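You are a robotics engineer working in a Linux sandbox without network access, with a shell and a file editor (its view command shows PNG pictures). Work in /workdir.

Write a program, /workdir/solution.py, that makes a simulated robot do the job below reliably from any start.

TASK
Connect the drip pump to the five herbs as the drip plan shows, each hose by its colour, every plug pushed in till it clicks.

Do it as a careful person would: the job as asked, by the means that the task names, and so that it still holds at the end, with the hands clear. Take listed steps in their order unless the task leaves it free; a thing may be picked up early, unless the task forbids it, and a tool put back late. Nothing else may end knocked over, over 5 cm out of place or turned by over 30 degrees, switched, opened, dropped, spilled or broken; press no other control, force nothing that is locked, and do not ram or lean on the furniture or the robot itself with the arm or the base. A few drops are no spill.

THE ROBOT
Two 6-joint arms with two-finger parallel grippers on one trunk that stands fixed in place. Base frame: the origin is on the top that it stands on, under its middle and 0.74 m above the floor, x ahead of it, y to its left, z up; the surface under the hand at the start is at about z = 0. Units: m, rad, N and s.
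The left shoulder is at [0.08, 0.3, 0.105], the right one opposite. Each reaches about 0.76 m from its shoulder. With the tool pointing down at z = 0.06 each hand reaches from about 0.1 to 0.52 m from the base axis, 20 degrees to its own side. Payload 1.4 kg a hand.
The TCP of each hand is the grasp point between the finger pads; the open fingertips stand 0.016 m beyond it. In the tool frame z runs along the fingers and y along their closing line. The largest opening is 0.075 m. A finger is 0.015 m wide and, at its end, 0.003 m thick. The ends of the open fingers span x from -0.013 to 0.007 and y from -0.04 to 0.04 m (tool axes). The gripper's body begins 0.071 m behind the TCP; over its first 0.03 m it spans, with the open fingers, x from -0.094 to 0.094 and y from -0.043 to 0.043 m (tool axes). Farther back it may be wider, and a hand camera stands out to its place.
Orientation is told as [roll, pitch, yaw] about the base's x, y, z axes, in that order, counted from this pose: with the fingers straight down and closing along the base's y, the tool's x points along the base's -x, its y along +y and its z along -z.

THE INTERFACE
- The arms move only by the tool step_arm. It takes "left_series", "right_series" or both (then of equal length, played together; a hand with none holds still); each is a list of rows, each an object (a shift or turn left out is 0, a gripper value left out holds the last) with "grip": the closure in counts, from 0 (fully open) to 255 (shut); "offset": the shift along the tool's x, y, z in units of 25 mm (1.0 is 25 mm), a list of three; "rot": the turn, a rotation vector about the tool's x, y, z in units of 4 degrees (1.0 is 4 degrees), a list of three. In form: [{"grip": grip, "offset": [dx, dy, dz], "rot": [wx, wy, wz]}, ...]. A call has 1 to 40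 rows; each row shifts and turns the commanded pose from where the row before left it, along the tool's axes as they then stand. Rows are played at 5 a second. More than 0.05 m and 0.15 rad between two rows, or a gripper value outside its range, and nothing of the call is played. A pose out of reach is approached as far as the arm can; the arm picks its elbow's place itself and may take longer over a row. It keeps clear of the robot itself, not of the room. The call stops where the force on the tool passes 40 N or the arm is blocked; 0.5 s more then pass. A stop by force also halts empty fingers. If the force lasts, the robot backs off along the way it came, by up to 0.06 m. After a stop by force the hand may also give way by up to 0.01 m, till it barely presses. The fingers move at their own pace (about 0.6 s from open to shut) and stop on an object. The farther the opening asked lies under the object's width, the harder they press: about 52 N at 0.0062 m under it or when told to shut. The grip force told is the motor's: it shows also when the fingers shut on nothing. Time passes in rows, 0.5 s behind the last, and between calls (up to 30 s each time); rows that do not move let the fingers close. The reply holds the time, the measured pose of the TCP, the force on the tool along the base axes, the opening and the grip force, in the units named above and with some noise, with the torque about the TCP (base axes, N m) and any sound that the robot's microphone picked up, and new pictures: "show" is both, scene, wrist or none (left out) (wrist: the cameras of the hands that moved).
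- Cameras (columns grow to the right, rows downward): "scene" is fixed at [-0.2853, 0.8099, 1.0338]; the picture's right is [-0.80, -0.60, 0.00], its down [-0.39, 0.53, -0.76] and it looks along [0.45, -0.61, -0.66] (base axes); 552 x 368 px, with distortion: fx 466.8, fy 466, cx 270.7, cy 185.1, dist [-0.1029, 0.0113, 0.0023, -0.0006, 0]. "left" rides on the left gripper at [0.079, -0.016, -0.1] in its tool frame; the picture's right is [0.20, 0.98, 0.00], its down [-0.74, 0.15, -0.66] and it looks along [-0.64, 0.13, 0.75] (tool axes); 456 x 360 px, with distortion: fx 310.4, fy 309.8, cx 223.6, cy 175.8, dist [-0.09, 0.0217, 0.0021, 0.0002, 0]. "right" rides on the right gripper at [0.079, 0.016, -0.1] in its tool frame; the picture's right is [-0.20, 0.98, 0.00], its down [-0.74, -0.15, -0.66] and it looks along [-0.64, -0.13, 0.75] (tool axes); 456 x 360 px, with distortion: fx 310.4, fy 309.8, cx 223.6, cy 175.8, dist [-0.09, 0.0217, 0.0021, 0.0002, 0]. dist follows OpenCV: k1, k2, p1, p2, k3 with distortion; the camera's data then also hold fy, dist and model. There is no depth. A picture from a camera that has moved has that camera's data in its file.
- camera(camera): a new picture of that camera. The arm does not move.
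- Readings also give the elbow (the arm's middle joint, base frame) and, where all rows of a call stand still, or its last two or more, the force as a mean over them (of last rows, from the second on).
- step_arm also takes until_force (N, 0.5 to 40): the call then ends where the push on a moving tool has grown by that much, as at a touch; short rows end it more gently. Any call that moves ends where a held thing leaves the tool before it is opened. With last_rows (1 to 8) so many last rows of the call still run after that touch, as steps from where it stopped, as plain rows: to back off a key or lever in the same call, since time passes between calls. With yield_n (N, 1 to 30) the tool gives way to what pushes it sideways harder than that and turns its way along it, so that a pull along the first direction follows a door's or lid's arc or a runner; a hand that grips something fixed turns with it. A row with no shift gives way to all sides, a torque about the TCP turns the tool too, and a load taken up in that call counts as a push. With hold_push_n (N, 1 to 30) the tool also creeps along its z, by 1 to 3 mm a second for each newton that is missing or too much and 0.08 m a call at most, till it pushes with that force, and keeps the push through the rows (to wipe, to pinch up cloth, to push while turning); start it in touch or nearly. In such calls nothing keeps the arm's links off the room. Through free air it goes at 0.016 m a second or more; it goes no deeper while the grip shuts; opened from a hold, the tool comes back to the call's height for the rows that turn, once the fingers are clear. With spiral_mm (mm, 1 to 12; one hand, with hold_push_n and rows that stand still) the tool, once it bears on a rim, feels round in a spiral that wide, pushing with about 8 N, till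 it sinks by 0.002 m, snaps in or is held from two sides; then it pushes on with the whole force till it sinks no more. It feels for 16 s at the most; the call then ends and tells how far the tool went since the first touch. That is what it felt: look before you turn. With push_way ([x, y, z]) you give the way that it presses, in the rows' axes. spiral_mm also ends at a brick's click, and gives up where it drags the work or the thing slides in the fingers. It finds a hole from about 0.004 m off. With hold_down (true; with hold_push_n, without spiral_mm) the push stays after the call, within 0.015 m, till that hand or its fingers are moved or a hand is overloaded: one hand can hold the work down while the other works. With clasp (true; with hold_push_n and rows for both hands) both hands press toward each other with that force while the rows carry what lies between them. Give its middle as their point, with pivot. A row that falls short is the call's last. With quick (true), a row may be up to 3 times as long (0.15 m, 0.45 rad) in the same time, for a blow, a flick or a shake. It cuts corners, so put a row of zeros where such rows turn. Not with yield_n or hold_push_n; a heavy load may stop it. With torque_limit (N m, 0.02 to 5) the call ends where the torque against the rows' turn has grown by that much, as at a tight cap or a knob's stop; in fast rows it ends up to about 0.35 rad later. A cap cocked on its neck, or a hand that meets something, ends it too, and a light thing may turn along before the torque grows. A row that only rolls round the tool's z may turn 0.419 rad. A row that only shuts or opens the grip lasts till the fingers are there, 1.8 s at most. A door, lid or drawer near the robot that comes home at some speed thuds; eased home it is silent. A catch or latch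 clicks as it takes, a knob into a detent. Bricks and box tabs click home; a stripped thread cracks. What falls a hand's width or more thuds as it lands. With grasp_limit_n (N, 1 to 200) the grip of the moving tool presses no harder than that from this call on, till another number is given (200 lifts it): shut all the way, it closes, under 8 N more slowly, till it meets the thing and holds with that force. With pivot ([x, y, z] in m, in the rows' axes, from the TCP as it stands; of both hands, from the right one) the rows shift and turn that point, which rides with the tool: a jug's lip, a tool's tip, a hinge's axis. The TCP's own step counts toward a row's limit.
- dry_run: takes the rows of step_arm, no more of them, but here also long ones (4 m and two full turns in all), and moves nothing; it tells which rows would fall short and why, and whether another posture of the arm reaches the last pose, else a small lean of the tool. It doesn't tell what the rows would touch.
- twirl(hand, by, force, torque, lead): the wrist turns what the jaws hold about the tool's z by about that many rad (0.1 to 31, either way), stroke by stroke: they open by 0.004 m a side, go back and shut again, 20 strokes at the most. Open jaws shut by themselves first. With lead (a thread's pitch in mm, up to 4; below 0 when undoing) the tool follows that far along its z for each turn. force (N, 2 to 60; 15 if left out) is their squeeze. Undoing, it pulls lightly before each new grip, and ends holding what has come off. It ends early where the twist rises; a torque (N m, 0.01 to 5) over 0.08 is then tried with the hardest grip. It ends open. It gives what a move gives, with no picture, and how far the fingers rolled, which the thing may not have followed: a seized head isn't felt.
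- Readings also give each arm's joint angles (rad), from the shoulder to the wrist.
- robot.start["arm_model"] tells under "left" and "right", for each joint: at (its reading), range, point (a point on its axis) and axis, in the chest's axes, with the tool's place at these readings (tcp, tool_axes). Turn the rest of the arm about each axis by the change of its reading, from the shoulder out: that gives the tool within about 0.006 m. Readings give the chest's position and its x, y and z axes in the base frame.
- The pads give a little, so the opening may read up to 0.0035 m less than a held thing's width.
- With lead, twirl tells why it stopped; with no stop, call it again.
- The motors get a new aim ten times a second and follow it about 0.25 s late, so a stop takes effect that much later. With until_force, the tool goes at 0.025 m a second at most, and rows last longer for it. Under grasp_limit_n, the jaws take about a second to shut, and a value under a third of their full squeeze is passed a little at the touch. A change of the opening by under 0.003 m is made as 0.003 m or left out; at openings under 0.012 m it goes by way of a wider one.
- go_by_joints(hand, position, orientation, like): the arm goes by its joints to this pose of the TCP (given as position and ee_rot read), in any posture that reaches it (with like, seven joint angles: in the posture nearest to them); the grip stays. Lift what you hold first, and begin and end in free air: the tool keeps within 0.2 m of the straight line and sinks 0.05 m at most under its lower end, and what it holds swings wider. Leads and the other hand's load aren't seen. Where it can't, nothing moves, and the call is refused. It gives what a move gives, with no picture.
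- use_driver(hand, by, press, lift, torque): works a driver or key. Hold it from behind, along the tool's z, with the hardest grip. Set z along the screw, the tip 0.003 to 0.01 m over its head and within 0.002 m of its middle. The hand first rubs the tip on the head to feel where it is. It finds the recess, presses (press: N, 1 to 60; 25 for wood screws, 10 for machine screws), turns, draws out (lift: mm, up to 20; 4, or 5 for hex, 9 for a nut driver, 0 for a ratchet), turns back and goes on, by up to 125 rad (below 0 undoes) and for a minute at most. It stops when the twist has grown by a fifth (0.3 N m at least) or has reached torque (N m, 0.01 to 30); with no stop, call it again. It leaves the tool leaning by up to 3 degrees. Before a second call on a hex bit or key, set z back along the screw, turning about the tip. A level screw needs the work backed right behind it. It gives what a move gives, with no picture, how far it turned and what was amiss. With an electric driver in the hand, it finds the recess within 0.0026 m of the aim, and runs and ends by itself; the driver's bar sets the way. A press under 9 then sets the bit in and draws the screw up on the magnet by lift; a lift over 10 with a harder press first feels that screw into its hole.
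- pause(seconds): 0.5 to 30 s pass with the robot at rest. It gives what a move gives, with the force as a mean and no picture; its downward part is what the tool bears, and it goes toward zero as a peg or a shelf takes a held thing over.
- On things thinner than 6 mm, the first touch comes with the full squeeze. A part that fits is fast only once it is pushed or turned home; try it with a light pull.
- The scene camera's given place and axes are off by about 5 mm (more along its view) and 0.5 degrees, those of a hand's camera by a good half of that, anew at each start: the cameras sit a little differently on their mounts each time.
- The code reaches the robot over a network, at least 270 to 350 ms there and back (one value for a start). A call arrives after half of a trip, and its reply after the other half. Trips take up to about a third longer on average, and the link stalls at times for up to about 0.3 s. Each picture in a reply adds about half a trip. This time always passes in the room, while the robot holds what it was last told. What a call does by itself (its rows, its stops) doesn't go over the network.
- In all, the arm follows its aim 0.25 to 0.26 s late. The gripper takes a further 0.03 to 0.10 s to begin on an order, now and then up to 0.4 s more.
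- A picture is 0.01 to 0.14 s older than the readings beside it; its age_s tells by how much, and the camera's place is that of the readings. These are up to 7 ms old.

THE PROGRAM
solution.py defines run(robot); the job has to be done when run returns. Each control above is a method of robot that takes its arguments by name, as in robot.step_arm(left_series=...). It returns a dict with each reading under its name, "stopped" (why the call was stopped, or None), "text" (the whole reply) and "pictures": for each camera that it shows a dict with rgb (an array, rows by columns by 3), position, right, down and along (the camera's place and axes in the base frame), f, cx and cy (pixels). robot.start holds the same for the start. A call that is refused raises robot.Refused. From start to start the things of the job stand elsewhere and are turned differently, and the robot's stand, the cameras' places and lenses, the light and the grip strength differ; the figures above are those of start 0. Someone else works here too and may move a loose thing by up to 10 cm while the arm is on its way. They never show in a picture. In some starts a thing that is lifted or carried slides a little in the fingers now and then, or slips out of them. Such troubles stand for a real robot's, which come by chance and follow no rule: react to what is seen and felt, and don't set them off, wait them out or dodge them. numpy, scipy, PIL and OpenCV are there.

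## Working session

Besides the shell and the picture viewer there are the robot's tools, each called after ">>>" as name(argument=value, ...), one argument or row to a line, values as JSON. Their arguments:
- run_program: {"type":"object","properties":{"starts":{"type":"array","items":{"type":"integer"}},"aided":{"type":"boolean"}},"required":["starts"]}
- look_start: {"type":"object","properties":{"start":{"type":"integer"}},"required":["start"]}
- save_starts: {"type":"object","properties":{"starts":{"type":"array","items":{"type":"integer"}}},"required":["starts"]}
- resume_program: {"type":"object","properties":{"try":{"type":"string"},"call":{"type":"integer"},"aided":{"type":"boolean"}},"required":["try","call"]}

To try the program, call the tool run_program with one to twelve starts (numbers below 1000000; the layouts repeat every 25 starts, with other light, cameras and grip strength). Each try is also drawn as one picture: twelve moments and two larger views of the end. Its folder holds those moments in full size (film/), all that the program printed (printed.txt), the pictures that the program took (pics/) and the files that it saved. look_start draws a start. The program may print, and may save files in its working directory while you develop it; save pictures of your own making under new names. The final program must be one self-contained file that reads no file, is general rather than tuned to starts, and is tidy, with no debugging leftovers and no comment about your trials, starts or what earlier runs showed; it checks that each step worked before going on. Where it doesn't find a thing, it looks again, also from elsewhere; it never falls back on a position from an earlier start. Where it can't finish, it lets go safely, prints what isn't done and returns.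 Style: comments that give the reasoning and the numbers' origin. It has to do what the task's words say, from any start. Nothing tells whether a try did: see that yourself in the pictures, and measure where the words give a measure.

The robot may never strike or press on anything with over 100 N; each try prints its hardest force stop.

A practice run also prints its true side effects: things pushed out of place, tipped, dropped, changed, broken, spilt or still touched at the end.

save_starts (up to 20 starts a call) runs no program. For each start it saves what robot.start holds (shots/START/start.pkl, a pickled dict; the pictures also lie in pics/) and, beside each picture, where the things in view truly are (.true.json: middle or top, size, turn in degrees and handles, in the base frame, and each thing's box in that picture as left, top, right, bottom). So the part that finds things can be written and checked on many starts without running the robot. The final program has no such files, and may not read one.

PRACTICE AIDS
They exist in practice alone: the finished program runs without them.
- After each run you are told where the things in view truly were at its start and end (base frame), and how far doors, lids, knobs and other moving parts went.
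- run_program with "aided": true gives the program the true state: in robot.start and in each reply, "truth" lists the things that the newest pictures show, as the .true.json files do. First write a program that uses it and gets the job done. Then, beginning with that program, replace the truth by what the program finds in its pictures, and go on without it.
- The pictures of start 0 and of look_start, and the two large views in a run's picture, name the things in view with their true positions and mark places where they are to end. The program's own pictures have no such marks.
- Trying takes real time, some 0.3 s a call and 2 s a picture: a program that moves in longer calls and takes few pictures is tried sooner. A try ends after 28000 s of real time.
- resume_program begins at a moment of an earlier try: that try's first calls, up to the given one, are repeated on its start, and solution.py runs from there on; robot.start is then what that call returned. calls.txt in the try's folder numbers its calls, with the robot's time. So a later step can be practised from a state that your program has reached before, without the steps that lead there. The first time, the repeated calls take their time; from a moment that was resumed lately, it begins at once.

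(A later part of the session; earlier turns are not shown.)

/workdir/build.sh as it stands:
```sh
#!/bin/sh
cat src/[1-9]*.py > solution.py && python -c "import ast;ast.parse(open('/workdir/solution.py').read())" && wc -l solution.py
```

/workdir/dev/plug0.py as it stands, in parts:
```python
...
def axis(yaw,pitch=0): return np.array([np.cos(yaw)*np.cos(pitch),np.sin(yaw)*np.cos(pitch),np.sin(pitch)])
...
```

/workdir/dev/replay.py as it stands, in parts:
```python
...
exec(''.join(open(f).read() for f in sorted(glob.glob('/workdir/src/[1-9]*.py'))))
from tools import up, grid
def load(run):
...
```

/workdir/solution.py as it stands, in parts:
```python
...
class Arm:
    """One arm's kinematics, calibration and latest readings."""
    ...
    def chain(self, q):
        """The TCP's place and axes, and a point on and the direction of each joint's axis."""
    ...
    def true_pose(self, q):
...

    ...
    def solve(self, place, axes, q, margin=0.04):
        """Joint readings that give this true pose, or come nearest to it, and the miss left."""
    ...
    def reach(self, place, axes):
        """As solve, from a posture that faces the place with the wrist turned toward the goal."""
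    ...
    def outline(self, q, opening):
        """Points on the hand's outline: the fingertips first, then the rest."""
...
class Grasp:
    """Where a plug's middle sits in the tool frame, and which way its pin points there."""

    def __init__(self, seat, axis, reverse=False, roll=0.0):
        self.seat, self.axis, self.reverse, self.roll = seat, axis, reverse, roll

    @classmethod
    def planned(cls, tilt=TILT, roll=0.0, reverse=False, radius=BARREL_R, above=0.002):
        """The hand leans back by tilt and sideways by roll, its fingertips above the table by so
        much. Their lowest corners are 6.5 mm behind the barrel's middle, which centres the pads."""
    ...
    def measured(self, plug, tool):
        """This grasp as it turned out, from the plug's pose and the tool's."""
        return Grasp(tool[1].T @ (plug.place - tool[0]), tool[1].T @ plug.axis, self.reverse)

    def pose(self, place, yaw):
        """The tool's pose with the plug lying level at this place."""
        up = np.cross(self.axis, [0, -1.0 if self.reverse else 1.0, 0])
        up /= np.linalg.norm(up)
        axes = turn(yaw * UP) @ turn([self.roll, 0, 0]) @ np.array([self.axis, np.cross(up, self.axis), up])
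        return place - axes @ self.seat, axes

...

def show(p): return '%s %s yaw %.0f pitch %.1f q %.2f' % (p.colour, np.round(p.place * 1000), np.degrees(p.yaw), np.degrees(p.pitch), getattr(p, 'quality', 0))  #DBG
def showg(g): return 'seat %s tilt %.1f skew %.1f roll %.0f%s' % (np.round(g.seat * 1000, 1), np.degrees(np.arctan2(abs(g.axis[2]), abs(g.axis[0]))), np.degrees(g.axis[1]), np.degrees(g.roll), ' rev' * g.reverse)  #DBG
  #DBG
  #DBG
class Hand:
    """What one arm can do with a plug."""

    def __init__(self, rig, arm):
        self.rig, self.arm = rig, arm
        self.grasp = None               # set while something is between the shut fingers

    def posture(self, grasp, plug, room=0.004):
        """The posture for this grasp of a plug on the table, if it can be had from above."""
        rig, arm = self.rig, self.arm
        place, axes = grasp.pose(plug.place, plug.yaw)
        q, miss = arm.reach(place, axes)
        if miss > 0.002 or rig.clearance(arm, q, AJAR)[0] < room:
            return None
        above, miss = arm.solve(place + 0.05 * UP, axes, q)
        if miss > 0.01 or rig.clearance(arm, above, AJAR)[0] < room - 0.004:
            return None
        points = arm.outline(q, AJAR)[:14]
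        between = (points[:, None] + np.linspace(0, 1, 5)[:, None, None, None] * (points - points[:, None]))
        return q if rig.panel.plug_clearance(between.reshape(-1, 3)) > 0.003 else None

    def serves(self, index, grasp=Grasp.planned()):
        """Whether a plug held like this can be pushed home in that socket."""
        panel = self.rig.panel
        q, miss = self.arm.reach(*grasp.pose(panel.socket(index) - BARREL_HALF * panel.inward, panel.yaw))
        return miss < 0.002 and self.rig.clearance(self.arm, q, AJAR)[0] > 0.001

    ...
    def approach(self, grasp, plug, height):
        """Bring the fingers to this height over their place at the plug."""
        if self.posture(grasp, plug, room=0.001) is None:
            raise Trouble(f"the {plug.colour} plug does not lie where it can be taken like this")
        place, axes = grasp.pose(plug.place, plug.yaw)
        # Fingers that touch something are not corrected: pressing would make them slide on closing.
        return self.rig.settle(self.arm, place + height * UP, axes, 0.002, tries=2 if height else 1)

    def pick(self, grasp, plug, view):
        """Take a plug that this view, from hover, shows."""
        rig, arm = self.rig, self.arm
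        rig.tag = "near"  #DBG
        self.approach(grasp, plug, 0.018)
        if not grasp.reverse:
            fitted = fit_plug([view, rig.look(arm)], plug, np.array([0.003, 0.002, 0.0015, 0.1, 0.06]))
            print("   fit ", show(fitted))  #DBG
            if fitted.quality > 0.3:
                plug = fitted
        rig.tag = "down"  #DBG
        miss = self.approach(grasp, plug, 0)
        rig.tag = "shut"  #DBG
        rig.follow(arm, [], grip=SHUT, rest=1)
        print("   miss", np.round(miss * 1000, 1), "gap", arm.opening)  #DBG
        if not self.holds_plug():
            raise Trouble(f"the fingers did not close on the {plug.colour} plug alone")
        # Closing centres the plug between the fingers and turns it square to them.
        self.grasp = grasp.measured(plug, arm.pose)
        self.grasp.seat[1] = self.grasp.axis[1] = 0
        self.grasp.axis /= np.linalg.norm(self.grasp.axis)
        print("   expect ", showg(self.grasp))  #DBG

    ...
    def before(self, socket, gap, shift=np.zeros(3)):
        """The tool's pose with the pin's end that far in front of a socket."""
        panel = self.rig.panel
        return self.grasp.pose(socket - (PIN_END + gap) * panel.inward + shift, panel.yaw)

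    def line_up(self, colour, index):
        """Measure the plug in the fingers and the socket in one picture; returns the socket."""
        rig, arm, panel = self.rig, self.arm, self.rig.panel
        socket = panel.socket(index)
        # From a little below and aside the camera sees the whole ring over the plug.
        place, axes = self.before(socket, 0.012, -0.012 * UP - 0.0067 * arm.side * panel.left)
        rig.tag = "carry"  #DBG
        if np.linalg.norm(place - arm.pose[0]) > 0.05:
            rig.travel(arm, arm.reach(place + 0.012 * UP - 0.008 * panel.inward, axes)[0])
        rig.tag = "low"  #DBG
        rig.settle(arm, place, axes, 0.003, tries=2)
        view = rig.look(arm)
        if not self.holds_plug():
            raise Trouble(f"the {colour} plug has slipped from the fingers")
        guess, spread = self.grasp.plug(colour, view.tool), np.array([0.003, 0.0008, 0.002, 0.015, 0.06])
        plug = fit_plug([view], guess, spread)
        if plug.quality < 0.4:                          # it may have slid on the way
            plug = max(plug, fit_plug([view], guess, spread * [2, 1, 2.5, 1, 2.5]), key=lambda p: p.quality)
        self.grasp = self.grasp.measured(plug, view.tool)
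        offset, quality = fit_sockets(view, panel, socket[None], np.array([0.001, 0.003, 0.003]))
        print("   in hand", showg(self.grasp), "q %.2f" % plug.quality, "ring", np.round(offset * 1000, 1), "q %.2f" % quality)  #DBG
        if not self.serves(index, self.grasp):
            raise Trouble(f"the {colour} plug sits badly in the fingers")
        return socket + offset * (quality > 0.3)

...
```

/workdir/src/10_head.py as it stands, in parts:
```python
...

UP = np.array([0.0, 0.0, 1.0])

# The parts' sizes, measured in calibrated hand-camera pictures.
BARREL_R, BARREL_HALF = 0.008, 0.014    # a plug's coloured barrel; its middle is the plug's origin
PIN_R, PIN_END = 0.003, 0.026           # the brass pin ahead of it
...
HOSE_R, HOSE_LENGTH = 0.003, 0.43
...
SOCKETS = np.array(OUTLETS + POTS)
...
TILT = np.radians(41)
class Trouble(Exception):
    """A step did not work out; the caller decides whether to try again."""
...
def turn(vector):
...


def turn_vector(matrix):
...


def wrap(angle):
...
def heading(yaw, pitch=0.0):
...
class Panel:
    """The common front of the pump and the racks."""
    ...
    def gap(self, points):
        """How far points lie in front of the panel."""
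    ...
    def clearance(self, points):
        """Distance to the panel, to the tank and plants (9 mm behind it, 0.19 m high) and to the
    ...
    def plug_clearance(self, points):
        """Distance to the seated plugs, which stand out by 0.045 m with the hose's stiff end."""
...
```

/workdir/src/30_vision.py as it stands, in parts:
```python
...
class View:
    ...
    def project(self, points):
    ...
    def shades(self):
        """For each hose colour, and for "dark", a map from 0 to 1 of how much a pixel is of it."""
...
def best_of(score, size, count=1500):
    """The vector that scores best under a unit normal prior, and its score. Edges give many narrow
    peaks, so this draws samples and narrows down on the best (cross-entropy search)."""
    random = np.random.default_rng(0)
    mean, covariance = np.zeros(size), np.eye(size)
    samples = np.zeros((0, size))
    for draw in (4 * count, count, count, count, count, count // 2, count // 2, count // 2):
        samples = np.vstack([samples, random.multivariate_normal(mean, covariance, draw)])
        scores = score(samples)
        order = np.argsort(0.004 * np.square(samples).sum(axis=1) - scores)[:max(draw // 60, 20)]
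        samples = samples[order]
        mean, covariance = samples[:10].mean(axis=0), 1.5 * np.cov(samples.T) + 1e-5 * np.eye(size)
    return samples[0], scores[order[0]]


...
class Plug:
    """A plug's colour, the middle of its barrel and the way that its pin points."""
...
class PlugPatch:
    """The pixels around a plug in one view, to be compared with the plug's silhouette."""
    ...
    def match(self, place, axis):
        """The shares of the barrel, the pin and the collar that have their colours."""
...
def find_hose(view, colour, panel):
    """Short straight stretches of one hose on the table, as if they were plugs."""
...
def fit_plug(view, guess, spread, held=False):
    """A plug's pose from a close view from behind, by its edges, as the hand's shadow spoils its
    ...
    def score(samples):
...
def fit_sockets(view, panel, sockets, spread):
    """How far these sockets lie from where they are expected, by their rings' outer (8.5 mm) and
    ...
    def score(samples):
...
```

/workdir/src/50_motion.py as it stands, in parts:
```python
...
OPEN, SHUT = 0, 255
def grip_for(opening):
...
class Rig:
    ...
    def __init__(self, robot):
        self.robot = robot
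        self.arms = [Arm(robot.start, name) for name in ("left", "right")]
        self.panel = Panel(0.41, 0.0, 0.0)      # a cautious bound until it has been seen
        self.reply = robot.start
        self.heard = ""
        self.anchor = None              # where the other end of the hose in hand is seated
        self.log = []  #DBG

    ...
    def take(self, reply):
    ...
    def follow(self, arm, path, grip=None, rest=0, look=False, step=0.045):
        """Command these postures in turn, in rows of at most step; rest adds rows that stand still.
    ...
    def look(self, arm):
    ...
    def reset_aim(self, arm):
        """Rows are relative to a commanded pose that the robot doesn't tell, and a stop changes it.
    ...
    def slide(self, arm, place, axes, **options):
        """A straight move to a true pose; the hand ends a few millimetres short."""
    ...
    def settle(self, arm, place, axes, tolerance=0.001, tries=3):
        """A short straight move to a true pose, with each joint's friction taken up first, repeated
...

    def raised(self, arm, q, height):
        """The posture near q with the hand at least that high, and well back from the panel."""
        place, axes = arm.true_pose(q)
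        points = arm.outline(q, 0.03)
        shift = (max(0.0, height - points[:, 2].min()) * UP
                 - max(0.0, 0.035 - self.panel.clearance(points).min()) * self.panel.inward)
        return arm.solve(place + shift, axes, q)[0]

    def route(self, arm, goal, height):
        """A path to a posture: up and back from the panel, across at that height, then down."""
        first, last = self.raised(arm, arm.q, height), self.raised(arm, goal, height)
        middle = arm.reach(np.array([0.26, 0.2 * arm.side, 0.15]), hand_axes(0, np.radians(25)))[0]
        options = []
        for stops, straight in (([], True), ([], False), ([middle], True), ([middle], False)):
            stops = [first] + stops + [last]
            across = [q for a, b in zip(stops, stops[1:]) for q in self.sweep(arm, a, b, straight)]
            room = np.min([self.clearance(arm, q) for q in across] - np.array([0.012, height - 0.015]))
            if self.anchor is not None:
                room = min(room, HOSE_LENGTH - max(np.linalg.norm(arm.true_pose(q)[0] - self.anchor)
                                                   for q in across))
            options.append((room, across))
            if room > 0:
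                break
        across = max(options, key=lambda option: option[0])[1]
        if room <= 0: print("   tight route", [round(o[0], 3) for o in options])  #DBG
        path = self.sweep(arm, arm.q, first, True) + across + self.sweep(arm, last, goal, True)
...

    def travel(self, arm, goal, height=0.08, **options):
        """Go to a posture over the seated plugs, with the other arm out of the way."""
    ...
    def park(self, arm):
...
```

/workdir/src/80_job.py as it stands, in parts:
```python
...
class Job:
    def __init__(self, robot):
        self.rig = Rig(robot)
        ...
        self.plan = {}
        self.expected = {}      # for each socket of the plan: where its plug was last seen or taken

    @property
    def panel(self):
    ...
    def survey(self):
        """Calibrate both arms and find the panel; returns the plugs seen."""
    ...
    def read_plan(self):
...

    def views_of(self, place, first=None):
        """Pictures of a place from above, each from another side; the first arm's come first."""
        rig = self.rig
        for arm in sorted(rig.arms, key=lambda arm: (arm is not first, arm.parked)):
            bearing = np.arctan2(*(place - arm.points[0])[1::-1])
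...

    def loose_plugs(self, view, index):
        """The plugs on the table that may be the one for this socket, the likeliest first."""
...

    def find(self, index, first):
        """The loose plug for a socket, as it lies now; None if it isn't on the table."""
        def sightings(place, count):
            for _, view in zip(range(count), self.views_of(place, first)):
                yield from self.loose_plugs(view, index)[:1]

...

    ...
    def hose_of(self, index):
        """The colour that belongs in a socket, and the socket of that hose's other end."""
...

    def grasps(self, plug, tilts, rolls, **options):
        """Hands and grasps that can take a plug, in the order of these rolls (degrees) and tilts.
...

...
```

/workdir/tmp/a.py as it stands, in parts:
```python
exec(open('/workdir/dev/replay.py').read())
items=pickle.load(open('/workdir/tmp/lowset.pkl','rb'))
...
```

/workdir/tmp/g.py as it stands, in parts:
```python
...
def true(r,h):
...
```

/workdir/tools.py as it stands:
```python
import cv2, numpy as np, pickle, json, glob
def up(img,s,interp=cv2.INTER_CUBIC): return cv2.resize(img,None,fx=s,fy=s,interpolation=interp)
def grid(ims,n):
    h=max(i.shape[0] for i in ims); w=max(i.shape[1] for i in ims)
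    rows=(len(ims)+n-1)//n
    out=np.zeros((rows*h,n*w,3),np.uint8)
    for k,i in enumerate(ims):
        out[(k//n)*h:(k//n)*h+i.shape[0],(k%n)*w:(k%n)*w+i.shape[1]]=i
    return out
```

View /workdir/tmp/p.png

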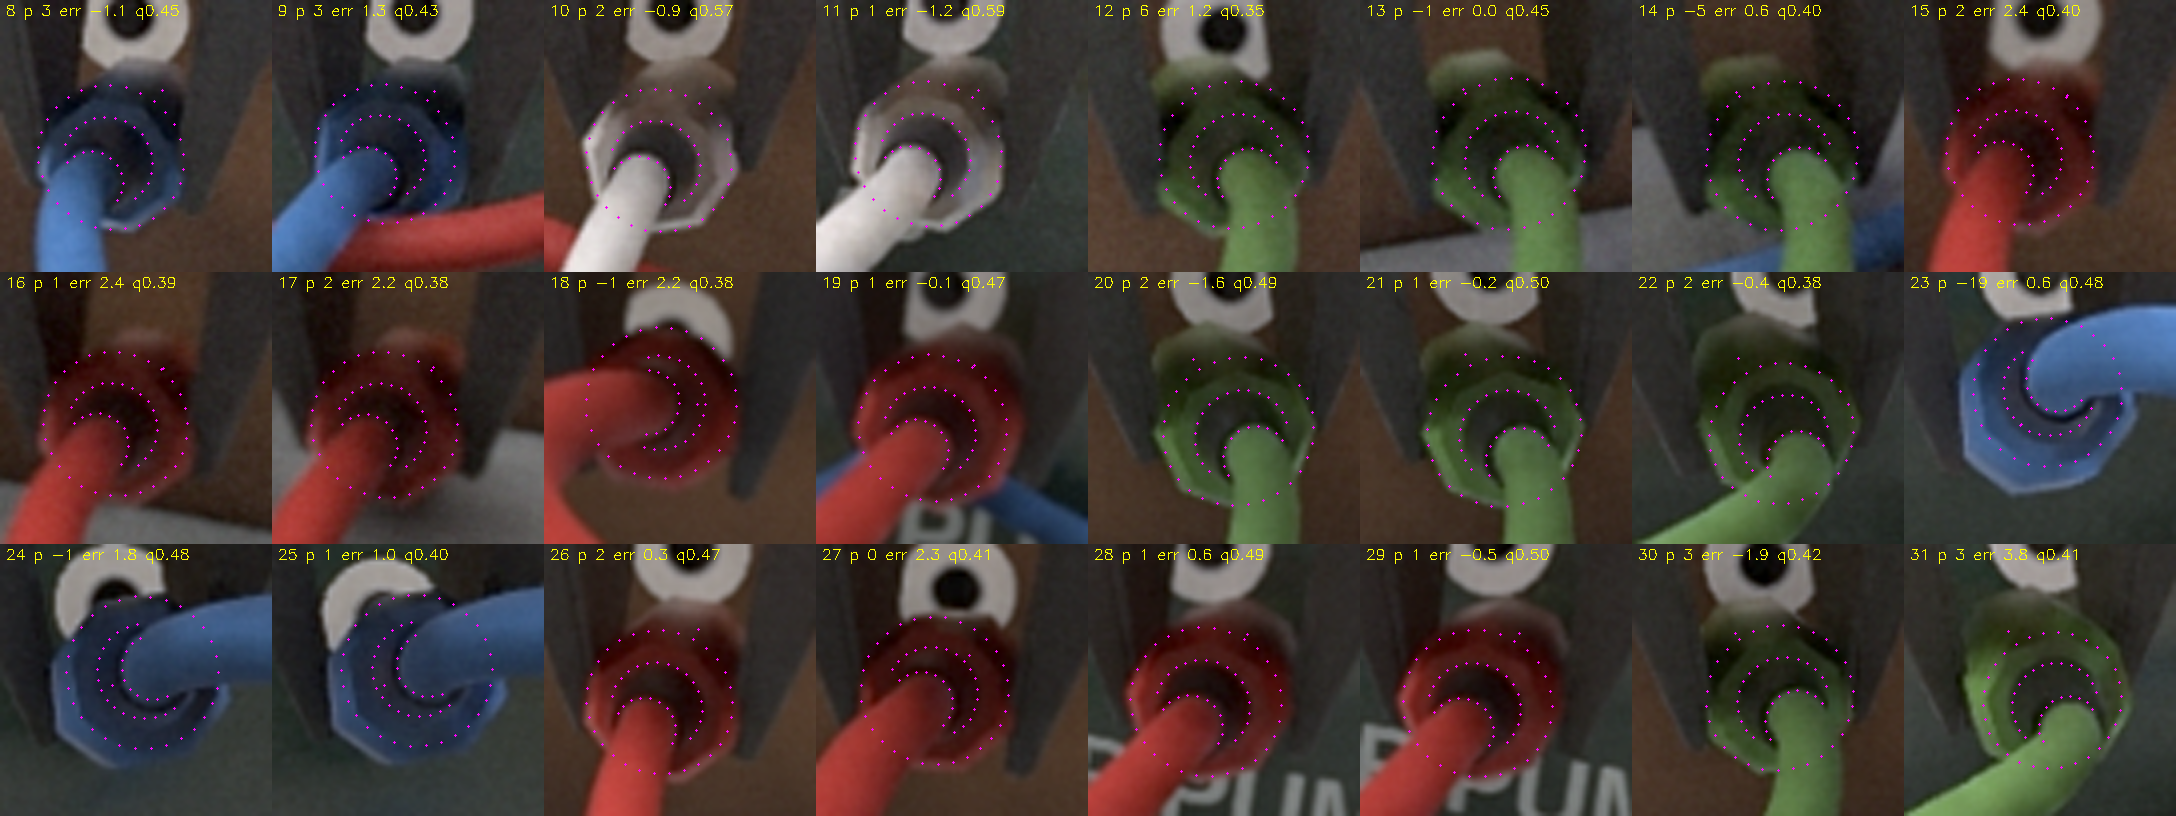

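```bash
cd /workdir && python - <<'EOF'
s=open('src/30_vision.py').read()
s=s.replace('''    """The vector that scores best under a unit normal prior, and its score. Edges give many narrow
    peaks, so this draws samples and narrows down on the best (cross-entropy search)."""''','''    """The vector that scores best under a unit normal prior cut off at 3, and its score. Edges give
    many narrow peaks, so this draws samples and narrows down on the best (cross-entropy search)."""''')
s=s.replace("samples = np.vstack([samples, random.multivariate_normal(mean, covariance, draw)])","samples = np.vstack([samples, np.clip(random.multivariate_normal(mean, covariance, draw), -3, 3)])")
open('src/30_vision.py','w').write(s)
s=open('src/10_head.py').read()
s=s.replace('''UP = np.array([0.0, 0.0, 1.0])
''','''import builtins  #DBG
def print(*a): builtins.print(*a, file=open("dbg.txt", "a"))  #DBG
UP = np.array([0.0, 0.0, 1.0])
''')
open('src/10_head.py','w').write(s)
s=open('dev/replay.py').read()
s=s.replace("from tools import","print=builtins.print\nfrom tools import")
open('dev/replay.py','w').write(s)

s=open('src/50_motion.py').read()
s=s.replace('''        self.anchor = None              # where the other end of the hose in hand is seated
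''','''        self.tether = None              # where the hose in hand is plugged in, and its free length
''')
s=s.replace('''            if self.anchor is not None:
                room = min(room, HOSE_LENGTH - max(np.linalg.norm(arm.true_pose(q)[0] - self.anchor)
                                                   for q in across))
''','''            if self.tether:
                anchor, length = self.tether
                room = min(room, length - max(np.linalg.norm(arm.true_pose(q)[0] - anchor) for q in across))
''')
open('src/50_motion.py','w').write(s)
EOF
cat > src/60_hand.py <<'EOF'
# ---------------------------------------------------------------------------- handling one plug

# Around a plug the fingers open only this far, so as not to take a neighbouring hose with it.
AJAR = 0.023
# A plug whose pin has found the hole stops this far short of home, till it is pushed hard.
DETENT = 0.005


class Grasp:
    """Where a plug's middle sits in the tool frame, and which way its pin points there."""

    def __init__(self, seat, axis, reverse=False, roll=0.0):
        self.seat, self.axis, self.reverse, self.roll = seat, axis, reverse, roll

    @classmethod
    def planned(cls, tilt=TILT, roll=0.0, reverse=False, depth=0.0055):
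        """The hand leans back by tilt and sideways by roll. The fingertips' lowest corners reach
        depth below the barrel's middle, less if rolled, and the pads take the barrel's rear half."""
        up = np.array([-np.sin(tilt), 0, -np.cos(tilt)])
        forward = np.array([-np.cos(tilt), 0, np.sin(tilt)])
        depth = (depth - 0.011 * abs(np.sin(roll))) / np.cos(roll)
        return cls(np.array([0.007, 0, 0.016]) + depth * up + (0.004 + 0.003 * np.cos(tilt)) * forward,
                   -forward if reverse else forward, reverse, roll)

    @property
    def tilt(self):
        return np.arctan2(abs(self.axis[2]), abs(self.axis[0]))

    def measured(self, plug, tool):
        """This grasp as it turned out, from the plug's pose and the tool's."""
        return Grasp(tool[1].T @ (plug.place - tool[0]), tool[1].T @ plug.axis, self.reverse)

    def pose(self, place, yaw):
        """The tool's pose with the plug lying level at this place."""
        up = np.cross(self.axis, [0, -1.0 if self.reverse else 1.0, 0])
        up /= np.linalg.norm(up)
        axes = turn(yaw * UP) @ turn([self.roll, 0, 0]) @ np.array([self.axis, np.cross(up, self.axis), up])
        return place - axes @ self.seat, axes

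    def plug(self, colour, tool):
        return Plug(colour, tool[0] + tool[1] @ self.seat, tool[1] @ self.axis)


def show(p): return '%s %s yaw %.0f pitch %.1f q %.2f' % (p.colour, np.round(p.place * 1000), np.degrees(p.yaw), np.degrees(p.pitch), getattr(p, 'quality', 0))  #DBG
def showg(g): return 'seat %s tilt %.1f skew %.1f roll %.0f%s' % (np.round(g.seat * 1000, 1), np.degrees(g.tilt), np.degrees(g.axis[1]), np.degrees(g.roll), ' rev' * g.reverse)  #DBG
  #DBG
  #DBG
class Hand:
    """What one arm can do with a plug."""

    def __init__(self, rig, arm):
        self.rig, self.arm = rig, arm
        self.grasp = None               # set while something is between the shut fingers
        self.sockets = {}               # where this hand's camera saw the sockets from close by

    def posture(self, grasp, plug, room=0.004):
        """The posture for this grasp of a plug on the table, if it can be had from above."""
        rig, arm = self.rig, self.arm
        place, axes = grasp.pose(plug.place, plug.yaw)
        q, miss = arm.reach(place, axes)
        if miss > 0.002 or rig.clearance(arm, q, AJAR)[0] < room:
            return None
        above, miss = arm.solve(place + 0.05 * UP, axes, q)
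        if miss > 0.01 or rig.clearance(arm, above, AJAR)[0] < room - 0.004:
            return None
        points = arm.outline(q, AJAR)[:14]
        between = (points[:, None] + np.linspace(0, 1, 5)[:, None, None, None] * (points - points[:, None]))
        return q if rig.panel.plug_clearance(between.reshape(-1, 3)) > room - 0.001 else None

    def serves(self, index, grasp=Grasp.planned(), room=0.001):
        """Whether a plug held like this can be pushed home in that socket."""
        panel = self.rig.panel
        q, miss = self.arm.reach(*grasp.pose(panel.socket(index) - BARREL_HALF * panel.inward, panel.yaw))
        return miss < 0.002 and self.rig.clearance(self.arm, q, AJAR)[0] > room

    def hover(self, grasp, plug, opening=AJAR):
        """Go above a plug and look at it, steeply if possible, so that its pin shows."""
        rig, arm = self.rig, self.arm
        q = arm.reach(*grasp.pose(plug.place, plug.yaw))[0]
        for tilt in np.linspace(min(np.radians(22), grasp.tilt), grasp.tilt, 3):
            place, axes = Grasp.planned(tilt, grasp.roll, grasp.reverse).pose(plug.place, plug.yaw)
            above, miss = arm.solve(place + 0.055 * UP, axes, q)
            if miss < 0.01:
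                break
        rig.tag = "hover"  #DBG
        return rig.travel(arm, rig.raised(arm, above, 0.0, 0.01), grip=grip_for(opening), rest=2, look=True)

    def approach(self, grasp, plug, height):
        """Bring the fingers to this height over their place at the plug."""
        if self.posture(grasp, plug, room=0.0) is None:
            raise Trouble(f"the {plug.colour} plug does not lie where it can be taken like this")
        place, axes = grasp.pose(plug.place, plug.yaw)
        # Fingers that touch something are not corrected: pressing would make them slide on closing.
        return self.rig.settle(self.arm, place + height * UP, axes, 0.002, tries=2 if height else 1)

    def shut_on(self, grasp, plug):
        self.rig.tag = "shut"  #DBG
        self.rig.follow(self.arm, [], grip=SHUT, rest=1)
        if not self.holds_plug():
            raise Trouble(f"the fingers did not close on the {plug.colour} plug alone")
        # Closing centres the plug between the fingers and turns it square to them.
        self.grasp = grasp.measured(plug, self.arm.pose)
        self.grasp.seat[1] = self.grasp.axis[1] = 0
        self.grasp.axis /= np.linalg.norm(self.grasp.axis)
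        print("   expect ", showg(self.grasp), "gap", self.arm.opening)  #DBG

    def holds_plug(self):
        return 0.0125 < self.arm.opening < 0.0175     # the pads give, so a barrel reads 0.0145

    def pick(self, grasp, plug):
        """Take a plug from the table, starting from hover."""
        self.rig.tag = "near"  #DBG
        self.approach(grasp, plug, 0.018)
        if not grasp.reverse:
            # A last look, in nearly the final posture, takes out what the calibration has missed.
            near = fit_plug(self.rig.look(self.arm), plug, np.array([0.0012, 0.002, 0.0012, 0.03, 0.004]))
            print("   near", show(near))  #DBG
            if near.quality > 0.35:
                plug = near
        self.rig.tag = "down"  #DBG
        miss = self.approach(grasp, plug, 0)
        print("   miss", np.round(miss * 1000, 1))  #DBG
        self.shut_on(grasp, plug)

    def resting(self):
        """How the hand stands to lay its load down. However that sits, the fingers clear the table."""
        return Grasp.planned(min(self.grasp.tilt, TILT), reverse=self.grasp.reverse, depth=0.002)

    def put_down(self, spot, height=0.08):
        rig, arm = self.rig, self.arm
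        rig.tag = "put"  #DBG
        place, axes = self.resting().pose(spot.place, spot.yaw)
        rig.travel(arm, arm.reach(place + 0.02 * UP, axes)[0], height)
        rig.slide(arm, place, axes, rest=1, step=0.007)
        self.let_go()

    def let_go(self):
        rig, arm = self.rig, self.arm
        self.grasp = rig.tether = None
        rig.follow(arm, [], grip=grip_for(AJAR), rest=1)
        place, axes = arm.pose
        rig.tag = "away"  #DBG
        rig.slide(arm, place + 0.035 * UP - 0.012 * rig.panel.inward, axes, rest=1)

    def before(self, socket, gap, shift=np.zeros(3)):
        """The tool's pose with the pin's end that far in front of a socket."""
        panel = self.rig.panel
        return self.grasp.pose(socket - (PIN_END + gap) * panel.inward + shift, panel.yaw)

    def line_up(self, colour, index, taken):
        """Measure the socket and the plug, which may have slid since it was taken, in one picture."""
        rig, arm, panel = self.rig, self.arm, self.rig.panel
        socket = panel.socket(index)
        # From a little below and aside the camera sees the whole ring over the plug.
        place, axes = self.before(socket, 0.012, -0.012 * UP - 0.0067 * arm.side * panel.left)
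        rig.tag = "carry"  #DBG
        if np.linalg.norm(place - arm.pose[0]) > 0.05:
            rig.travel(arm, arm.reach(place + 0.012 * UP - 0.008 * panel.inward, axes)[0])
        rig.tag = "low"  #DBG
        rig.settle(arm, place, axes, 0.003, tries=2)
        if not self.holds_plug():
            raise Trouble(f"the {colour} plug has slipped from the fingers")
        view = rig.look(arm)
        plug = fit_plug(view, taken.plug(colour, view.tool), np.array([0.001, 0.0007, 0.0015, 0.012, 0.008]), True)
        # From behind the pitch shows only to 2 degrees, so only a clear change is believed.
        turned = fit_plug(view, plug, np.array([0.001, 0.0004, 0.0012, 0.012, 0.1]), True)
        print("   in hand", showg(taken.measured(plug, view.tool)), "q %.2f" % plug.quality, "turned %.1f q %.2f" % (np.degrees(turned.pitch - plug.pitch), turned.quality), self.truth(view, plug))  #DBG
        if abs(turned.pitch - plug.pitch) > np.radians(4.5) and turned.quality > plug.quality + 0.03:
            plug = turned
        self.grasp = taken.measured(plug, view.tool)
        offset, quality = fit_sockets(view, panel, socket[None], np.array([0.001, 0.003, 0.003]))
        print("   ring", np.round(offset * 1000, 1), "q %.2f" % quality)  #DBG
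        self.sockets[index] = socket + offset * (quality > 0.3)
        # The tank's and the plants' room is drawn generously, and 4 mm of that may be used up.
        if not self.serves(index, self.grasp, -0.004):
            raise Trouble(f"the {colour} plug sits badly in the fingers")
        return self.sockets[index]

    def truth(self, view, plug):  #DBG
        T = [t for t in self.rig.reply.get("truth", []) if t["name"] == plug.colour + " plug"]  #DBG
        if not T: return ""  #DBG
        t = min(T, key=lambda t: np.linalg.norm(t["centre"] - plug.place))  #DBG
        mid = np.array(t["centre"]) - 0.0035 * plug.axis - [0.4305 - self.rig.panel.middle[0], 0, 0]  #DBG
        return "ERR %s pitch %.1f" % (np.round((plug.place - mid) * 1000), np.degrees(plug.pitch) - t.get("tilt", 90) + 90)  #DBG
  #DBG
    def feel_into(self, socket, lift):
        """Let the pin find the hole, starting that much above it. Returns whether it has."""
        rig, arm = self.rig, self.arm
        rig.tag = "before"  #DBG
        rig.settle(arm, *self.before(socket, 0.004, lift * UP), 0.0012)
        rig.tag = "spiral"  #DBG
        reply = rig.take(rig.robot.step_arm(**{arm.name + "_series": [{}] * 3}, hold_push_n=8,
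                                            spiral_mm=4, push_way=self.grasp.axis.tolist()))
        rig.reset_aim(arm)
        print("   spiral", "sank" if "sank" in (reply["stopped"] or "") else reply["stopped"], self.tell(socket))  #DBG
        # A pin that went straight in has nothing to sink into; one that missed slides far down.
        plug = self.grasp.plug(None, arm.pose)
        tip = plug.place + PIN_END * plug.axis - socket
        depth = tip @ rig.panel.inward
        return "snap" in rig.heard or (np.linalg.norm(tip - depth * rig.panel.inward) < 0.008
                                       and depth > (0.003 if "sank" in (reply["stopped"] or "") else 0.007))

    def tell(self, socket, bend=0):  #DBG
        place, axes = self.arm.true_pose(self.arm.q - bend)  #DBG
        tip = place + axes @ (self.grasp.seat + PIN_END * self.grasp.axis)  #DBG
        twist = turn_vector(axes @ self.before(socket, 0)[1].T)  #DBG
        return "tip %s twist %s F %s %s" % (np.round((tip - socket) * 1000, 1), np.round(np.degrees(twist), 1), np.round(self.arm.force), self.rig.heard)  #DBG
  #DBG
    def push(self, socket, forces):
        """Push with these forces in turn till the plug clicks. It jams when tilted by 4 degrees and
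        the wrist is soft, so each joint is commanded beyond its place by what the force bends it."""
        rig, arm, panel = self.rig, self.arm, self.rig.panel
        pin = self.grasp.seat + PIN_END * self.grasp.axis
        straight = self.before(socket, 0)[1]
        bend, trim = np.zeros(6), np.zeros(3)

        def press(force, leans):
            nonlocal bend, trim
            place, axes = arm.true_pose(arm.q - bend)
            tip, path = place + axes @ pin, []
            for lean in leans + [np.zeros(3)]:
                goal = turn(trim + lean) @ straight
                q = arm.solve(tip - goal @ pin, goal, arm.q)[0]
                _, _, points, directions = arm.chain(q)
                lever = np.cross(directions, tip - points) @ panel.inward
                # The robot stops when a joint trails its command by 0.4 rad.
                torque = lever * min(force, 0.34 / np.abs(lever / Arm.STIFFNESS).max())
                bend = Arm.FLEX * torque
                path += [q + torque / Arm.STIFFNESS + bend] * (2 if leans else 1)
            rig.follow(arm, path, rest=1, step=0.012)
            left = turn_vector(straight @ arm.true_pose(arm.q - bend)[1].T)
            trim = np.clip(trim + 0.4 * left, -0.06, 0.06)
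            print("     F", force, "rock" * bool(leans), self.tell(socket, bend), np.round(np.degrees(trim), 1))  #DBG

        rig.tag = "push"  #DBG
        # Friction holds a slightly cocked pin; rocking by 3 degrees walks it in.
        rocking = [0.05 * way for way in (UP, panel.left, -UP, -panel.left)]
        try:
            for force, leans in [(f, leans) for f in forces for leans in ([[], rocking] if f > 15 else [[]])]:
                if "snap" in rig.heard or not self.holds_plug():
                    break
                press(force, leans)
            press(2, [])                # enough to stay put while the fingers open
        except Trouble as trouble:      # the stop has taken the force off
            print(f"The push ended early: {trouble}.")
        return "snap" in rig.heard

    def insert(self, colour, index):
        """Bring the plug in hand into its socket's hole. The fingers stay on it."""
        taken = self.grasp
        # The wrist dips under the push, so the pin starts high; its height is also the least sure.
        for lift in (0.001, -0.002, 0.004):
            socket = self.line_up(colour, index, taken)
            self.rig.heard = ""
            if self.feel_into(socket, lift):
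                return socket
            self.draw_back()
        raise Trouble(f"the {colour} plug does not find its hole")

    def draw_back(self):
        """Take the pin off the panel; a pin that sticks needs a longer pull."""
        rig, arm, panel = self.rig, self.arm, self.rig.panel
        rig.tag = "out"  #DBG
        for pull in (0.015, 0.015, 0.022):
            plug = self.grasp.plug(None, arm.pose)
            if panel.gap(plug.place) > PIN_END + 0.004:
                break
            rig.slide(arm, *self.grasp.pose(plug.place - pull * panel.inward, panel.yaw), rest=1, step=0.008)

    def press_home(self, colour, index):
        """Take a plug that sits in its hole anew, square to the socket and with the hand flatter,
        which shortens the wrist's lever by a quarter, and push hard. Returns whether it clicked."""
        rig, arm, panel = self.rig, self.arm, self.rig.panel
        socket = self.sockets.get(index, panel.socket(index))
        plug = Plug(colour, socket - (BARREL_HALF + DETENT) * panel.inward, panel.inward)
        grasp = Grasp.planned(np.radians(55), depth=0.007)
        place, axes = grasp.pose(plug.place, plug.yaw)
        rig.tag = "regrasp"  #DBG
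        if self.grasp:
            self.grasp = None
            rig.follow(arm, [], grip=grip_for(AJAR), rest=1)
        else:
            rig.travel(arm, arm.reach(place + 0.03 * UP, axes)[0], grip=grip_for(AJAR))
            rig.settle(arm, place + 0.018 * UP, axes, 0.002, tries=2)
        miss = rig.settle(arm, place, axes, 0.0012)
        print("   regrasp miss", np.round(miss * 1000, 1))  #DBG
        rig.look(arm)  #DBG
        self.shut_on(grasp, plug)
        rig.heard = ""
        clicked = self.push(socket, (5, 11, 17, 22, 26, 30))
        self.let_go()
        return clicked


EOF
python - <<'EOF'
s=open('/workdir/src/50_motion.py').read()
s=s.replace('''    def raised(self, arm, q, height):
        """The posture near q with the hand at least that high, and well back from the panel."""''','''    def raised(self, arm, q, height, room=0.035):
        """The posture near q with the hand at least that high, and that far back from the panel."""''').replace("max(0.0, 0.035 - self.panel.clearance(points).min())","max(0.0, room - self.panel.clearance(points).min())")
open('/workdir/src/50_motion.py','w').write(s)

s=open('/workdir/src/80_job.py').read()
s=s.replace('''        self.expected = {}      # for each socket of the plan: where its plug was last seen or taken
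''','''        self.expected = {}      # for each socket of the plan: where its plug was last seen or taken
        self.clicked = set()    # the sockets whose plugs were heard to click
''')
a=s.index("    def grasps(self, plug"); 
s=s[:a]+'''    def grasps(self, plug, tilts, rolls, hands=None, **options):
        """Hands and grasps that can take a plug, in the order of these rolls (degrees) and tilts.
        Next to the panel or to an arm's foot the hand has to lean away."""
        for roll in np.radians([way * roll for roll in rolls for way in ((1, -1) if roll else (1,))]):
            for tilt in tilts:
                grasp = Grasp.planned(tilt, roll, **options)
                for hand in hands or sorted(self.hands, key=lambda hand: hand.arm.parked):
                    if hand.posture(grasp, plug) is not None:
                        yield hand, grasp

    def spots(self, near, yaw, view=None, colour=None):
        """Places and headings on the open table, the nearest to a given one first. Those that a
        view shows other hoses on come late, and those out of the tether's reach not at all."""
        places = np.array([(x, y, BARREL_R) for x in np.arange(0.19, 0.33, 0.02) for y in np.arange(-0.4, 0.41, 0.02)])
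        if self.rig.tether:
            anchor, length = self.rig.tether
            places = places[np.linalg.norm(places - anchor, axis=1) < 0.85 * length]
        cost = np.linalg.norm(places - near, axis=1)
        if view and len(places):
            taken = np.max([shade for name, shade in view.shades.items() if name != colour], axis=0)
            taken = cv2.GaussianBlur(taken, (0, 0), 0.012 * view.focal / 0.3)
            cost += 0.6 * cv2.remap(taken, view.project(places)[None].astype(np.float32), None,
                                    cv2.INTER_LINEAR, borderValue=0.2)[0]
        yaws = np.radians([-80, -60, -40, -20, 20, 40, 60, 80])
        cost, tried = cost[:, None] + 0.12 * np.abs(wrap(yaws - yaw)), []
        for i, k in zip(*np.unravel_index(np.argsort(cost, axis=None), cost.shape)):
            if not any(k == j and np.linalg.norm(places[i] - place) < 0.05 for place, j in tried):
                tried.append((places[i], k))
                yield Plug(colour, places[i], heading(yaws[k]))

    def free_spot(self, hand, grasp, plug, index, view=None):
        """Where a hand can lay a plug so that it can then be taken for its socket. The hose may
        turn it back by 20 degrees."""
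        takers = [taker for taker in self.hands if taker.serves(index)]
        upright = Grasp(grasp.seat, grasp.axis, grasp.reverse)
        for spot in self.spots(plug.place, plug.yaw, view, self.hose_of(index)[0]):
            sprung = Plug(None, spot.place, heading(spot.yaw + np.radians(20) * np.sign(spot.yaw)))
            if (any(all(taker.posture(Grasp.planned(), p, 0.02) is not None for p in (sprung, spot))
                    for taker in takers) and hand.posture(upright, spot, 0.02) is not None):
                return spot
        return None

    def choose(self, plug, index, view, direct, hands=None):
        """The hand and grasp for a plug, and a spot to lay it first if it can't go straight in."""
        # A plug that lies nose down is taken with the hand that much steeper.
        for hand, grasp in self.grasps(plug, [TILT + min(plug.pitch, 0.03)] * direct, [0, 10], hands):
            if hand.serves(index) and plug.pitch < 0.08:
                return hand, grasp, None
        for reverse in (False, True):
            for hand, grasp in self.grasps(plug, np.radians([25, 10, 41]), [0, 12, 22, 30], hands, reverse=reverse):
                spot = self.free_spot(hand, grasp, plug, index, view)
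                if spot:
                    return hand, grasp, spot
        return None

    # ------------------------------------------------------------------ doing

    def tether(self, index, length=HOSE_LENGTH):
        """Keep the hand within this much hose of the other end, if that is plugged in."""
        other = self.hose_of(index)[1]
        anchor = self.panel.socket(other) - 0.04 * self.panel.inward
        self.rig.tether = (anchor, length) if other in self.panel.seated else None

    def moved(self, index, place):
        """Note that a plug was taken to this place, drawing its hose's other end after it."""
        other = self.hose_of(index)[1]
        self.expected[index] = place
        span = self.expected[other] - place
        if other not in self.panel.seated:
            self.expected[other] = place + span * min(1.0, 0.42 / np.linalg.norm(span))

    def tug(self, index, plug):
        """Draw a plug that can't be taken, or isn't on the table, into the open by its hose."""
        colour, other = self.hose_of(index)
        end = plug.place if plug else self.expected[index]

        def holds(view, near, hands=None):
            """Ways to take the hose, the nearest to a place first."""
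            stretches = [s for s in find_hose(view, colour, self.panel)
                         if np.linalg.norm([s.place - end, s.place - self.expected[other]], axis=1).min() > 0.05]
            for stretch in sorted(stretches, key=lambda s: np.linalg.norm(s.place - near)):
                for way in (stretch.axis, -stretch.axis):
                    stretch = Plug(colour, stretch.place, way)
                    for hand, grasp in self.grasps(stretch, np.radians([15]), [0, 12], hands, depth=HOSE_R):
                        yield hand, grasp, stretch

        for share in (0.2, 0.55, 0.2, 0.8):
            view = next(self.views_of(end + share * (self.expected[other] - end)), None)
            hold = next(holds(view, end), None) if view else None
            # Where a hose arches, it seems to lie elsewhere till the camera is in line with it.
            for _ in range(3 if hold else 0):
                hand, grasp, stretch = hold
                print("  tug", hand.arm.name, show(stretch), showg(grasp))  #DBG
                hold = next((h for h in holds(hand.hover(grasp, stretch), stretch.place, [hand])
                             if h[2].axis @ stretch.axis > 0.5), None)
                if not hold:
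                    break
                if np.linalg.norm(hold[2].place - stretch.place) < 0.02:
                    return self.draw(*hold, end, index, aloft=plug is None)
        raise Trouble(f"the {colour} hose cannot be reached")

    def draw(self, hand, grasp, stretch, end, index, aloft):
        rig, arm = self.rig, hand.arm
        tail = np.linalg.norm(stretch.place - end)
        self.tether(index)
        if rig.tether:                  # what is known to be left between the fingers and the socket
            self.tether(index, max(HOSE_LENGTH - 1.2 * tail, np.linalg.norm(stretch.place - rig.tether[0])))
        # Toward the robot and along the hose, so that the plug has to follow.
        ideal = stretch.place + 0.06 * (stretch.place - end) / tail - 0.15 * self.panel.inward
        spot = next((spot for spot in self.spots(ideal, stretch.yaw)
                     if hand.posture(Grasp(grasp.seat, grasp.axis), spot, 0.02) is not None), None)
        if not spot:
            raise Trouble(f"the {stretch.colour} hose is too short to be drawn out")
        rig.tag = "hose"  #DBG
        hand.approach(grasp, stretch, 0.018)
        rig.look(arm)  #DBG
        hand.approach(grasp, stretch, 0)
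        rig.follow(arm, [], grip=grip_for(0.003), rest=3)       # half its width: firm, not crushing
        print("   gap", arm.opening, "to", show(spot))  #DBG
        if arm.opening < 0.0036:
            raise Trouble(f"the fingers missed the {stretch.colour} hose")
        hand.grasp = grasp
        # A plug that lies up on the racks is lifted off rather than pulled over their edge.
        hand.put_down(spot, 0.16 if aloft else 0.04)
        self.moved(index, spot.place + tail * (end - spot.place) / np.linalg.norm(end - spot.place) * [1, 1, 0])

    def fetch(self, index, setbacks):
        """Bring a loose plug one step nearer to its socket. After setbacks it is first laid
        elsewhere, or drawn out by its hose."""
        colour = self.hose_of(index)[0]
        direct, by_hose = setbacks % 4 < 2, setbacks % 4 == 3
        plug = self.find(index)
        self.tether(index)
        way = self.choose(plug, index, plug.view, direct) if plug and not by_hose else None
        self.rig.tether = None
        if not way:
            return self.tug(index, plug)
        hand, grasp, spot = way
        print("  take", hand.arm.name, showg(grasp), "->", show(spot) if spot else index, "t %.0f" % self.rig.reply["time"])  #DBG
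        overview, view = plug.view, hand.hover(grasp, plug)
        # It may have been moved meanwhile. White doesn't always show in the hand's shadow.
        seen = [p for p in self.loose_plugs(view, index) if np.linalg.norm(p.place - plug.place) < 0.03]
        print("   seen", [show(p) for p in seen])  #DBG
        if seen and abs(seen[0].axis @ plug.axis) > 0.8:
            plug = Plug(colour, seen[0].place, seen[0].axis * np.sign(seen[0].axis @ plug.axis))
        elif seen or grasp.reverse:
            raise Trouble(f"the {colour} plug is not where it was seen")
        if not grasp.reverse:
            plug = fit_plug(view, plug, np.array([0.003, 0.0015 if seen else 0.003, 0.0015, 0.08, 0.12]))
            print("   fit ", show(plug), hand.truth(view, plug))  #DBG
            if plug.quality < 0.35:
                raise Trouble(f"the {colour} plug is not where it was seen")
        self.tether(index)
        way = self.choose(plug, index, overview, direct, [hand])
        if not way or way[1].reverse != grasp.reverse:
            raise Trouble(f"the {colour} plug does not lie where it can be taken")
        _, grasp, spot = way
        print("   now", showg(grasp), "->", show(spot) if spot else index)  #DBG
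        hand.pick(grasp, plug)
        if spot:
            self.moved(index, spot.place)
            return hand.put_down(spot)
        self.moved(index, self.panel.socket(index) - 0.06 * self.panel.inward)
        socket = hand.insert(colour, index)
        self.panel.seated[index] = colour
        # Push fits take up to 25 N. More than 21 N takes a flatter hand than a pick allows.
        if hand.push(socket, (4, 10, 16, 21)):
            self.clicked.add(index)
            hand.let_go()
        elif hand.press_home(colour, index):
            self.clicked.add(index)

    def standing_out(self, index):
        """Look at a socket: how far its plug is short of home, or None if it holds no such plug."""
        panel, colour = self.panel, self.hose_of(index)[0]
        plug = Plug(colour, panel.socket(index) - (BARREL_HALF + DETENT / 2) * panel.inward, panel.inward)
        for hand in sorted(self.hands, key=lambda hand: hand.arm.parked):
            if hand.serves(index):
                view = hand.hover(Grasp.planned(), plug, 0.075)
                self.rig.log[-1]["tag"] = "check"  #DBG
                seen = fit_plug(view, plug, np.array([0.002, 0.002, 0.0004, 0.02, 0.01]))
                share = PlugPatch(view, colour, seen.place).match(seen.place, seen.axis)[0]
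                print("  check", index, show(seen), "out %.1f share %.2f" % ((panel.gap(seen.place) - BARREL_HALF) * 1000, share), hand.truth(view, seen))  #DBG
                if seen.quality > 0.3:
                    return panel.gap(seen.place) - BARREL_HALF
        return None

    def finish_plug(self, index, setbacks):
        """Push home a plug that sits in its hole without having clicked, with each hand in turn."""
        if self.standing_out(index) is None:
            del self.panel.seated[index]
            raise Trouble(f"the {self.hose_of(index)[0]} plug has dropped out of its socket")
        hands = [hand for hand in self.hands if hand.serves(index)]
        if not hands[setbacks % len(hands)].press_home(self.hose_of(index)[0], index):
            raise Trouble(f"the {self.hose_of(index)[0]} plug does not click")
        self.clicked.add(index)

    def empty_hands(self, index):
        """After trouble: lay down what is held, away from the panel, and open the fingers."""
        for hand in self.hands:
            try:
                if hand.grasp and hand.holds_plug() and index not in self.panel.seated:
                    hand.draw_back()
                    plug = hand.grasp.plug(None, hand.arm.pose)
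                    spot = self.free_spot(hand, hand.resting(), plug, index)
                    if spot:
                        self.moved(index, spot.place)
                        hand.put_down(spot)
            except Trouble as trouble:
                print(f"Letting go where the hand is: {trouble}.")
            try:
                if hand.grasp or not hand.arm.parked and hand.arm.opening < AJAR - 0.003:
                    hand.let_go()
            except Trouble as trouble:
                print(f"The hand could not be lifted: {trouble}.")
        self.rig.tether = None

    def seat(self, index):
        print("socket", index, self.hose_of(index)[0], "t %.0f" % self.rig.reply["time"])  #DBG
        setbacks = 0
        for _ in range(8):
            if index in self.clicked:
                return
            try:
                (self.finish_plug if index in self.panel.seated else self.fetch)(index, setbacks)
                setbacks = 0
            except Trouble as trouble:
                print(f"Trying again: {trouble}.")
                setbacks += 1
                self.empty_hands(index)

    def check(self):
        """Hoses that cross may have pulled on plugs that were seated before."""
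        for index in sorted(self.clicked, key=lambda index: SOCKETS[index]):
            if self.standing_out(index) is None:
                self.clicked.remove(index)
                del self.panel.seated[index]

    def run(self):
        plugs = self.survey()
        print("plugs", [show(p) for p in plugs])  #DBG
        self.plan = self.read_plan()
        for colour, (outlet, pot) in self.plan.items():
            # The end that lies toward the pot's side goes to the pot, so the hose makes no loop.
            side = np.sign(SOCKETS[pot]) * self.panel.left
            ends = sorted((plug for plug in plugs if plug.colour == colour), key=lambda p: p.place @ side)
            places = [plug.place for plug in ends]
            if not ends:
                places = [np.array([0.3, 0, 0]) + reach * side for reach in (-0.22, 0.22)]
            elif np.linalg.norm(places[0] - places[-1]) < 0.2:      # one end only: the hose runs back
                places = sorted([places[0], places[0] - HOSE_LENGTH * np.sign(ends[0].axis @ side) * side],
                                key=lambda place: place @ side)
            self.expected.update({outlet: places[0], pot: places[-1]})
        # Hoses next to the panel go first, before seated ones hang over them.
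        hoses = sorted(self.plan.values(), key=lambda ends: min(self.panel.gap(self.expected[i]) for i in ends))
        for _ in range(ROUNDS):
            for outlet, pot in hoses:
                self.seat(pot)
                self.seat(outlet)
            self.check()
            if len(self.clicked) == 2 * len(hoses):
                break
        for arm in self.rig.arms:
            self.rig.park(arm)


ROUNDS = 1


def run(robot):
    job = Job(robot)
    try:
        job.run()
    finally:  #DBG
        builtins.print("clicked", sorted(job.clicked), "seated", sorted(job.panel.seated), "t %.0f" % job.rig.reply["time"])  #DBG
        pickle.dump((robot.start, job.rig.log), open("log.pkl", "wb"))  #DBG
'''
s=s.replace('''    def views_of(self, place, first=None):
        """Pictures of a place from above, each from another side; the first arm's come first."""
        rig = self.rig
        for arm in sorted(rig.arms, key=lambda arm: (arm is not first, arm.parked)):''','''    def views_of(self, place):
        """Pictures of a place from above, each from another side."""
        rig = self.rig
        for arm in sorted(rig.arms, key=lambda arm: arm.parked):''')
s=s.replace("def find(self, index, first):","def find(self, index):").replace("self.views_of(place, first)","self.views_of(place)")
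open('/workdir/src/80_job.py','w').write(s)
EOF
./build.sh && python -m pyflakes solution.py 2>/dev/null | head
```

```text
1621 solution.py
```

```bash
cd /workdir && cat > tmp/a.py <<'EOF'
exec(open('/workdir/dev/replay.py').read())
import json,time
start,log=load('022_start5'); r=log[60]
class R: pass
R.start=start
job=Job(R); rig=job.rig
for k,a in enumerate(rig.arms): a.calibration,a.table_colour=r['cals'][k],r['tabs'][k]
job.plan={'blue':(0,5),'yellow':(1,8),'red':(2,6),'white':(3,7),'green':(4,9)}
g=Grasp.planned(np.radians(55),depth=0.007)
for y0 in (-0.05,0,0.05):
    rig.panel=Panel(0.4305,y0,0)
    print(y0,[''.join(h.arm.name[0]*int(h.serves(i))+h.arm.name[0].upper()*int(h.serves(i,g)) for h in job.hands) for i in range(10)])
from collections import Counter
C=Counter(); t0=time.time()
for s in range(25):
    T={}
    for f in glob.glob(f'shots/{s}/pics/*.true.json'):
        d=json.load(open(f)); d=d if isinstance(d,list) else d.get('things',d)
        for t in d: T[(t['name'],tuple(t['centre']))]=t
    rig.panel=Panel(0.4305,0,0); out=[]
    for c,(o,p) in job.plan.items():
        H=[t for k,t in T.items() if k[0]==c+' hose']; P=[t for k,t in T.items() if k[0]==c+' plug']
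        for t in P:
            if not H: continue
            pc=np.array(t['centre']); e=min(H[0]['corners'],key=lambda e:np.linalg.norm(pc-e)); a=pc-e; ax=heading(np.arctan2(a[1],a[0]))
            idx=p if np.sign(ax[1])==np.sign(SOCKETS[p]) else o
            w=job.choose(Plug(c,pc-0.0035*ax,ax),idx,None,True)
            kind='none' if not w else ('direct' if w[2] is None else 'rev' if w[1].reverse else 'stage')+'%.0f'%abs(np.degrees(w[1].roll))
            C[kind]+=1
            if not w: out.append(c)
    if out: print(s,out)
print(C,time.time()-t0)
EOF
python tmp/a.py
```

```text
-0.05 ['lLrR', 'lLrR', 'lLrR', 'lLrR', 'lLrR', 'lL', 'lL', 'lLrR', 'rR', 'rR']
0 ['lLrR', 'lLrR', 'lLrR', 'lLrR', 'lLrR', 'lL', 'lL', 'lLR', 'LrR', 'rR']
0.05 ['lLrR', 'lLrR', 'lLrR', 'lLrR', 'lLrR', 'lL', 'lL', 'lL', 'lLrR', 'rR']
2 ['blue']
7 ['red']
14 ['red']
21 ['red']
23 ['blue']
Counter({'direct0': 85, 'stage0': 66, 'stage12': 28, 'direct10': 28, 'stage22': 13, 'none': 5, 'stage30': 2}) 25.486712217330933
```

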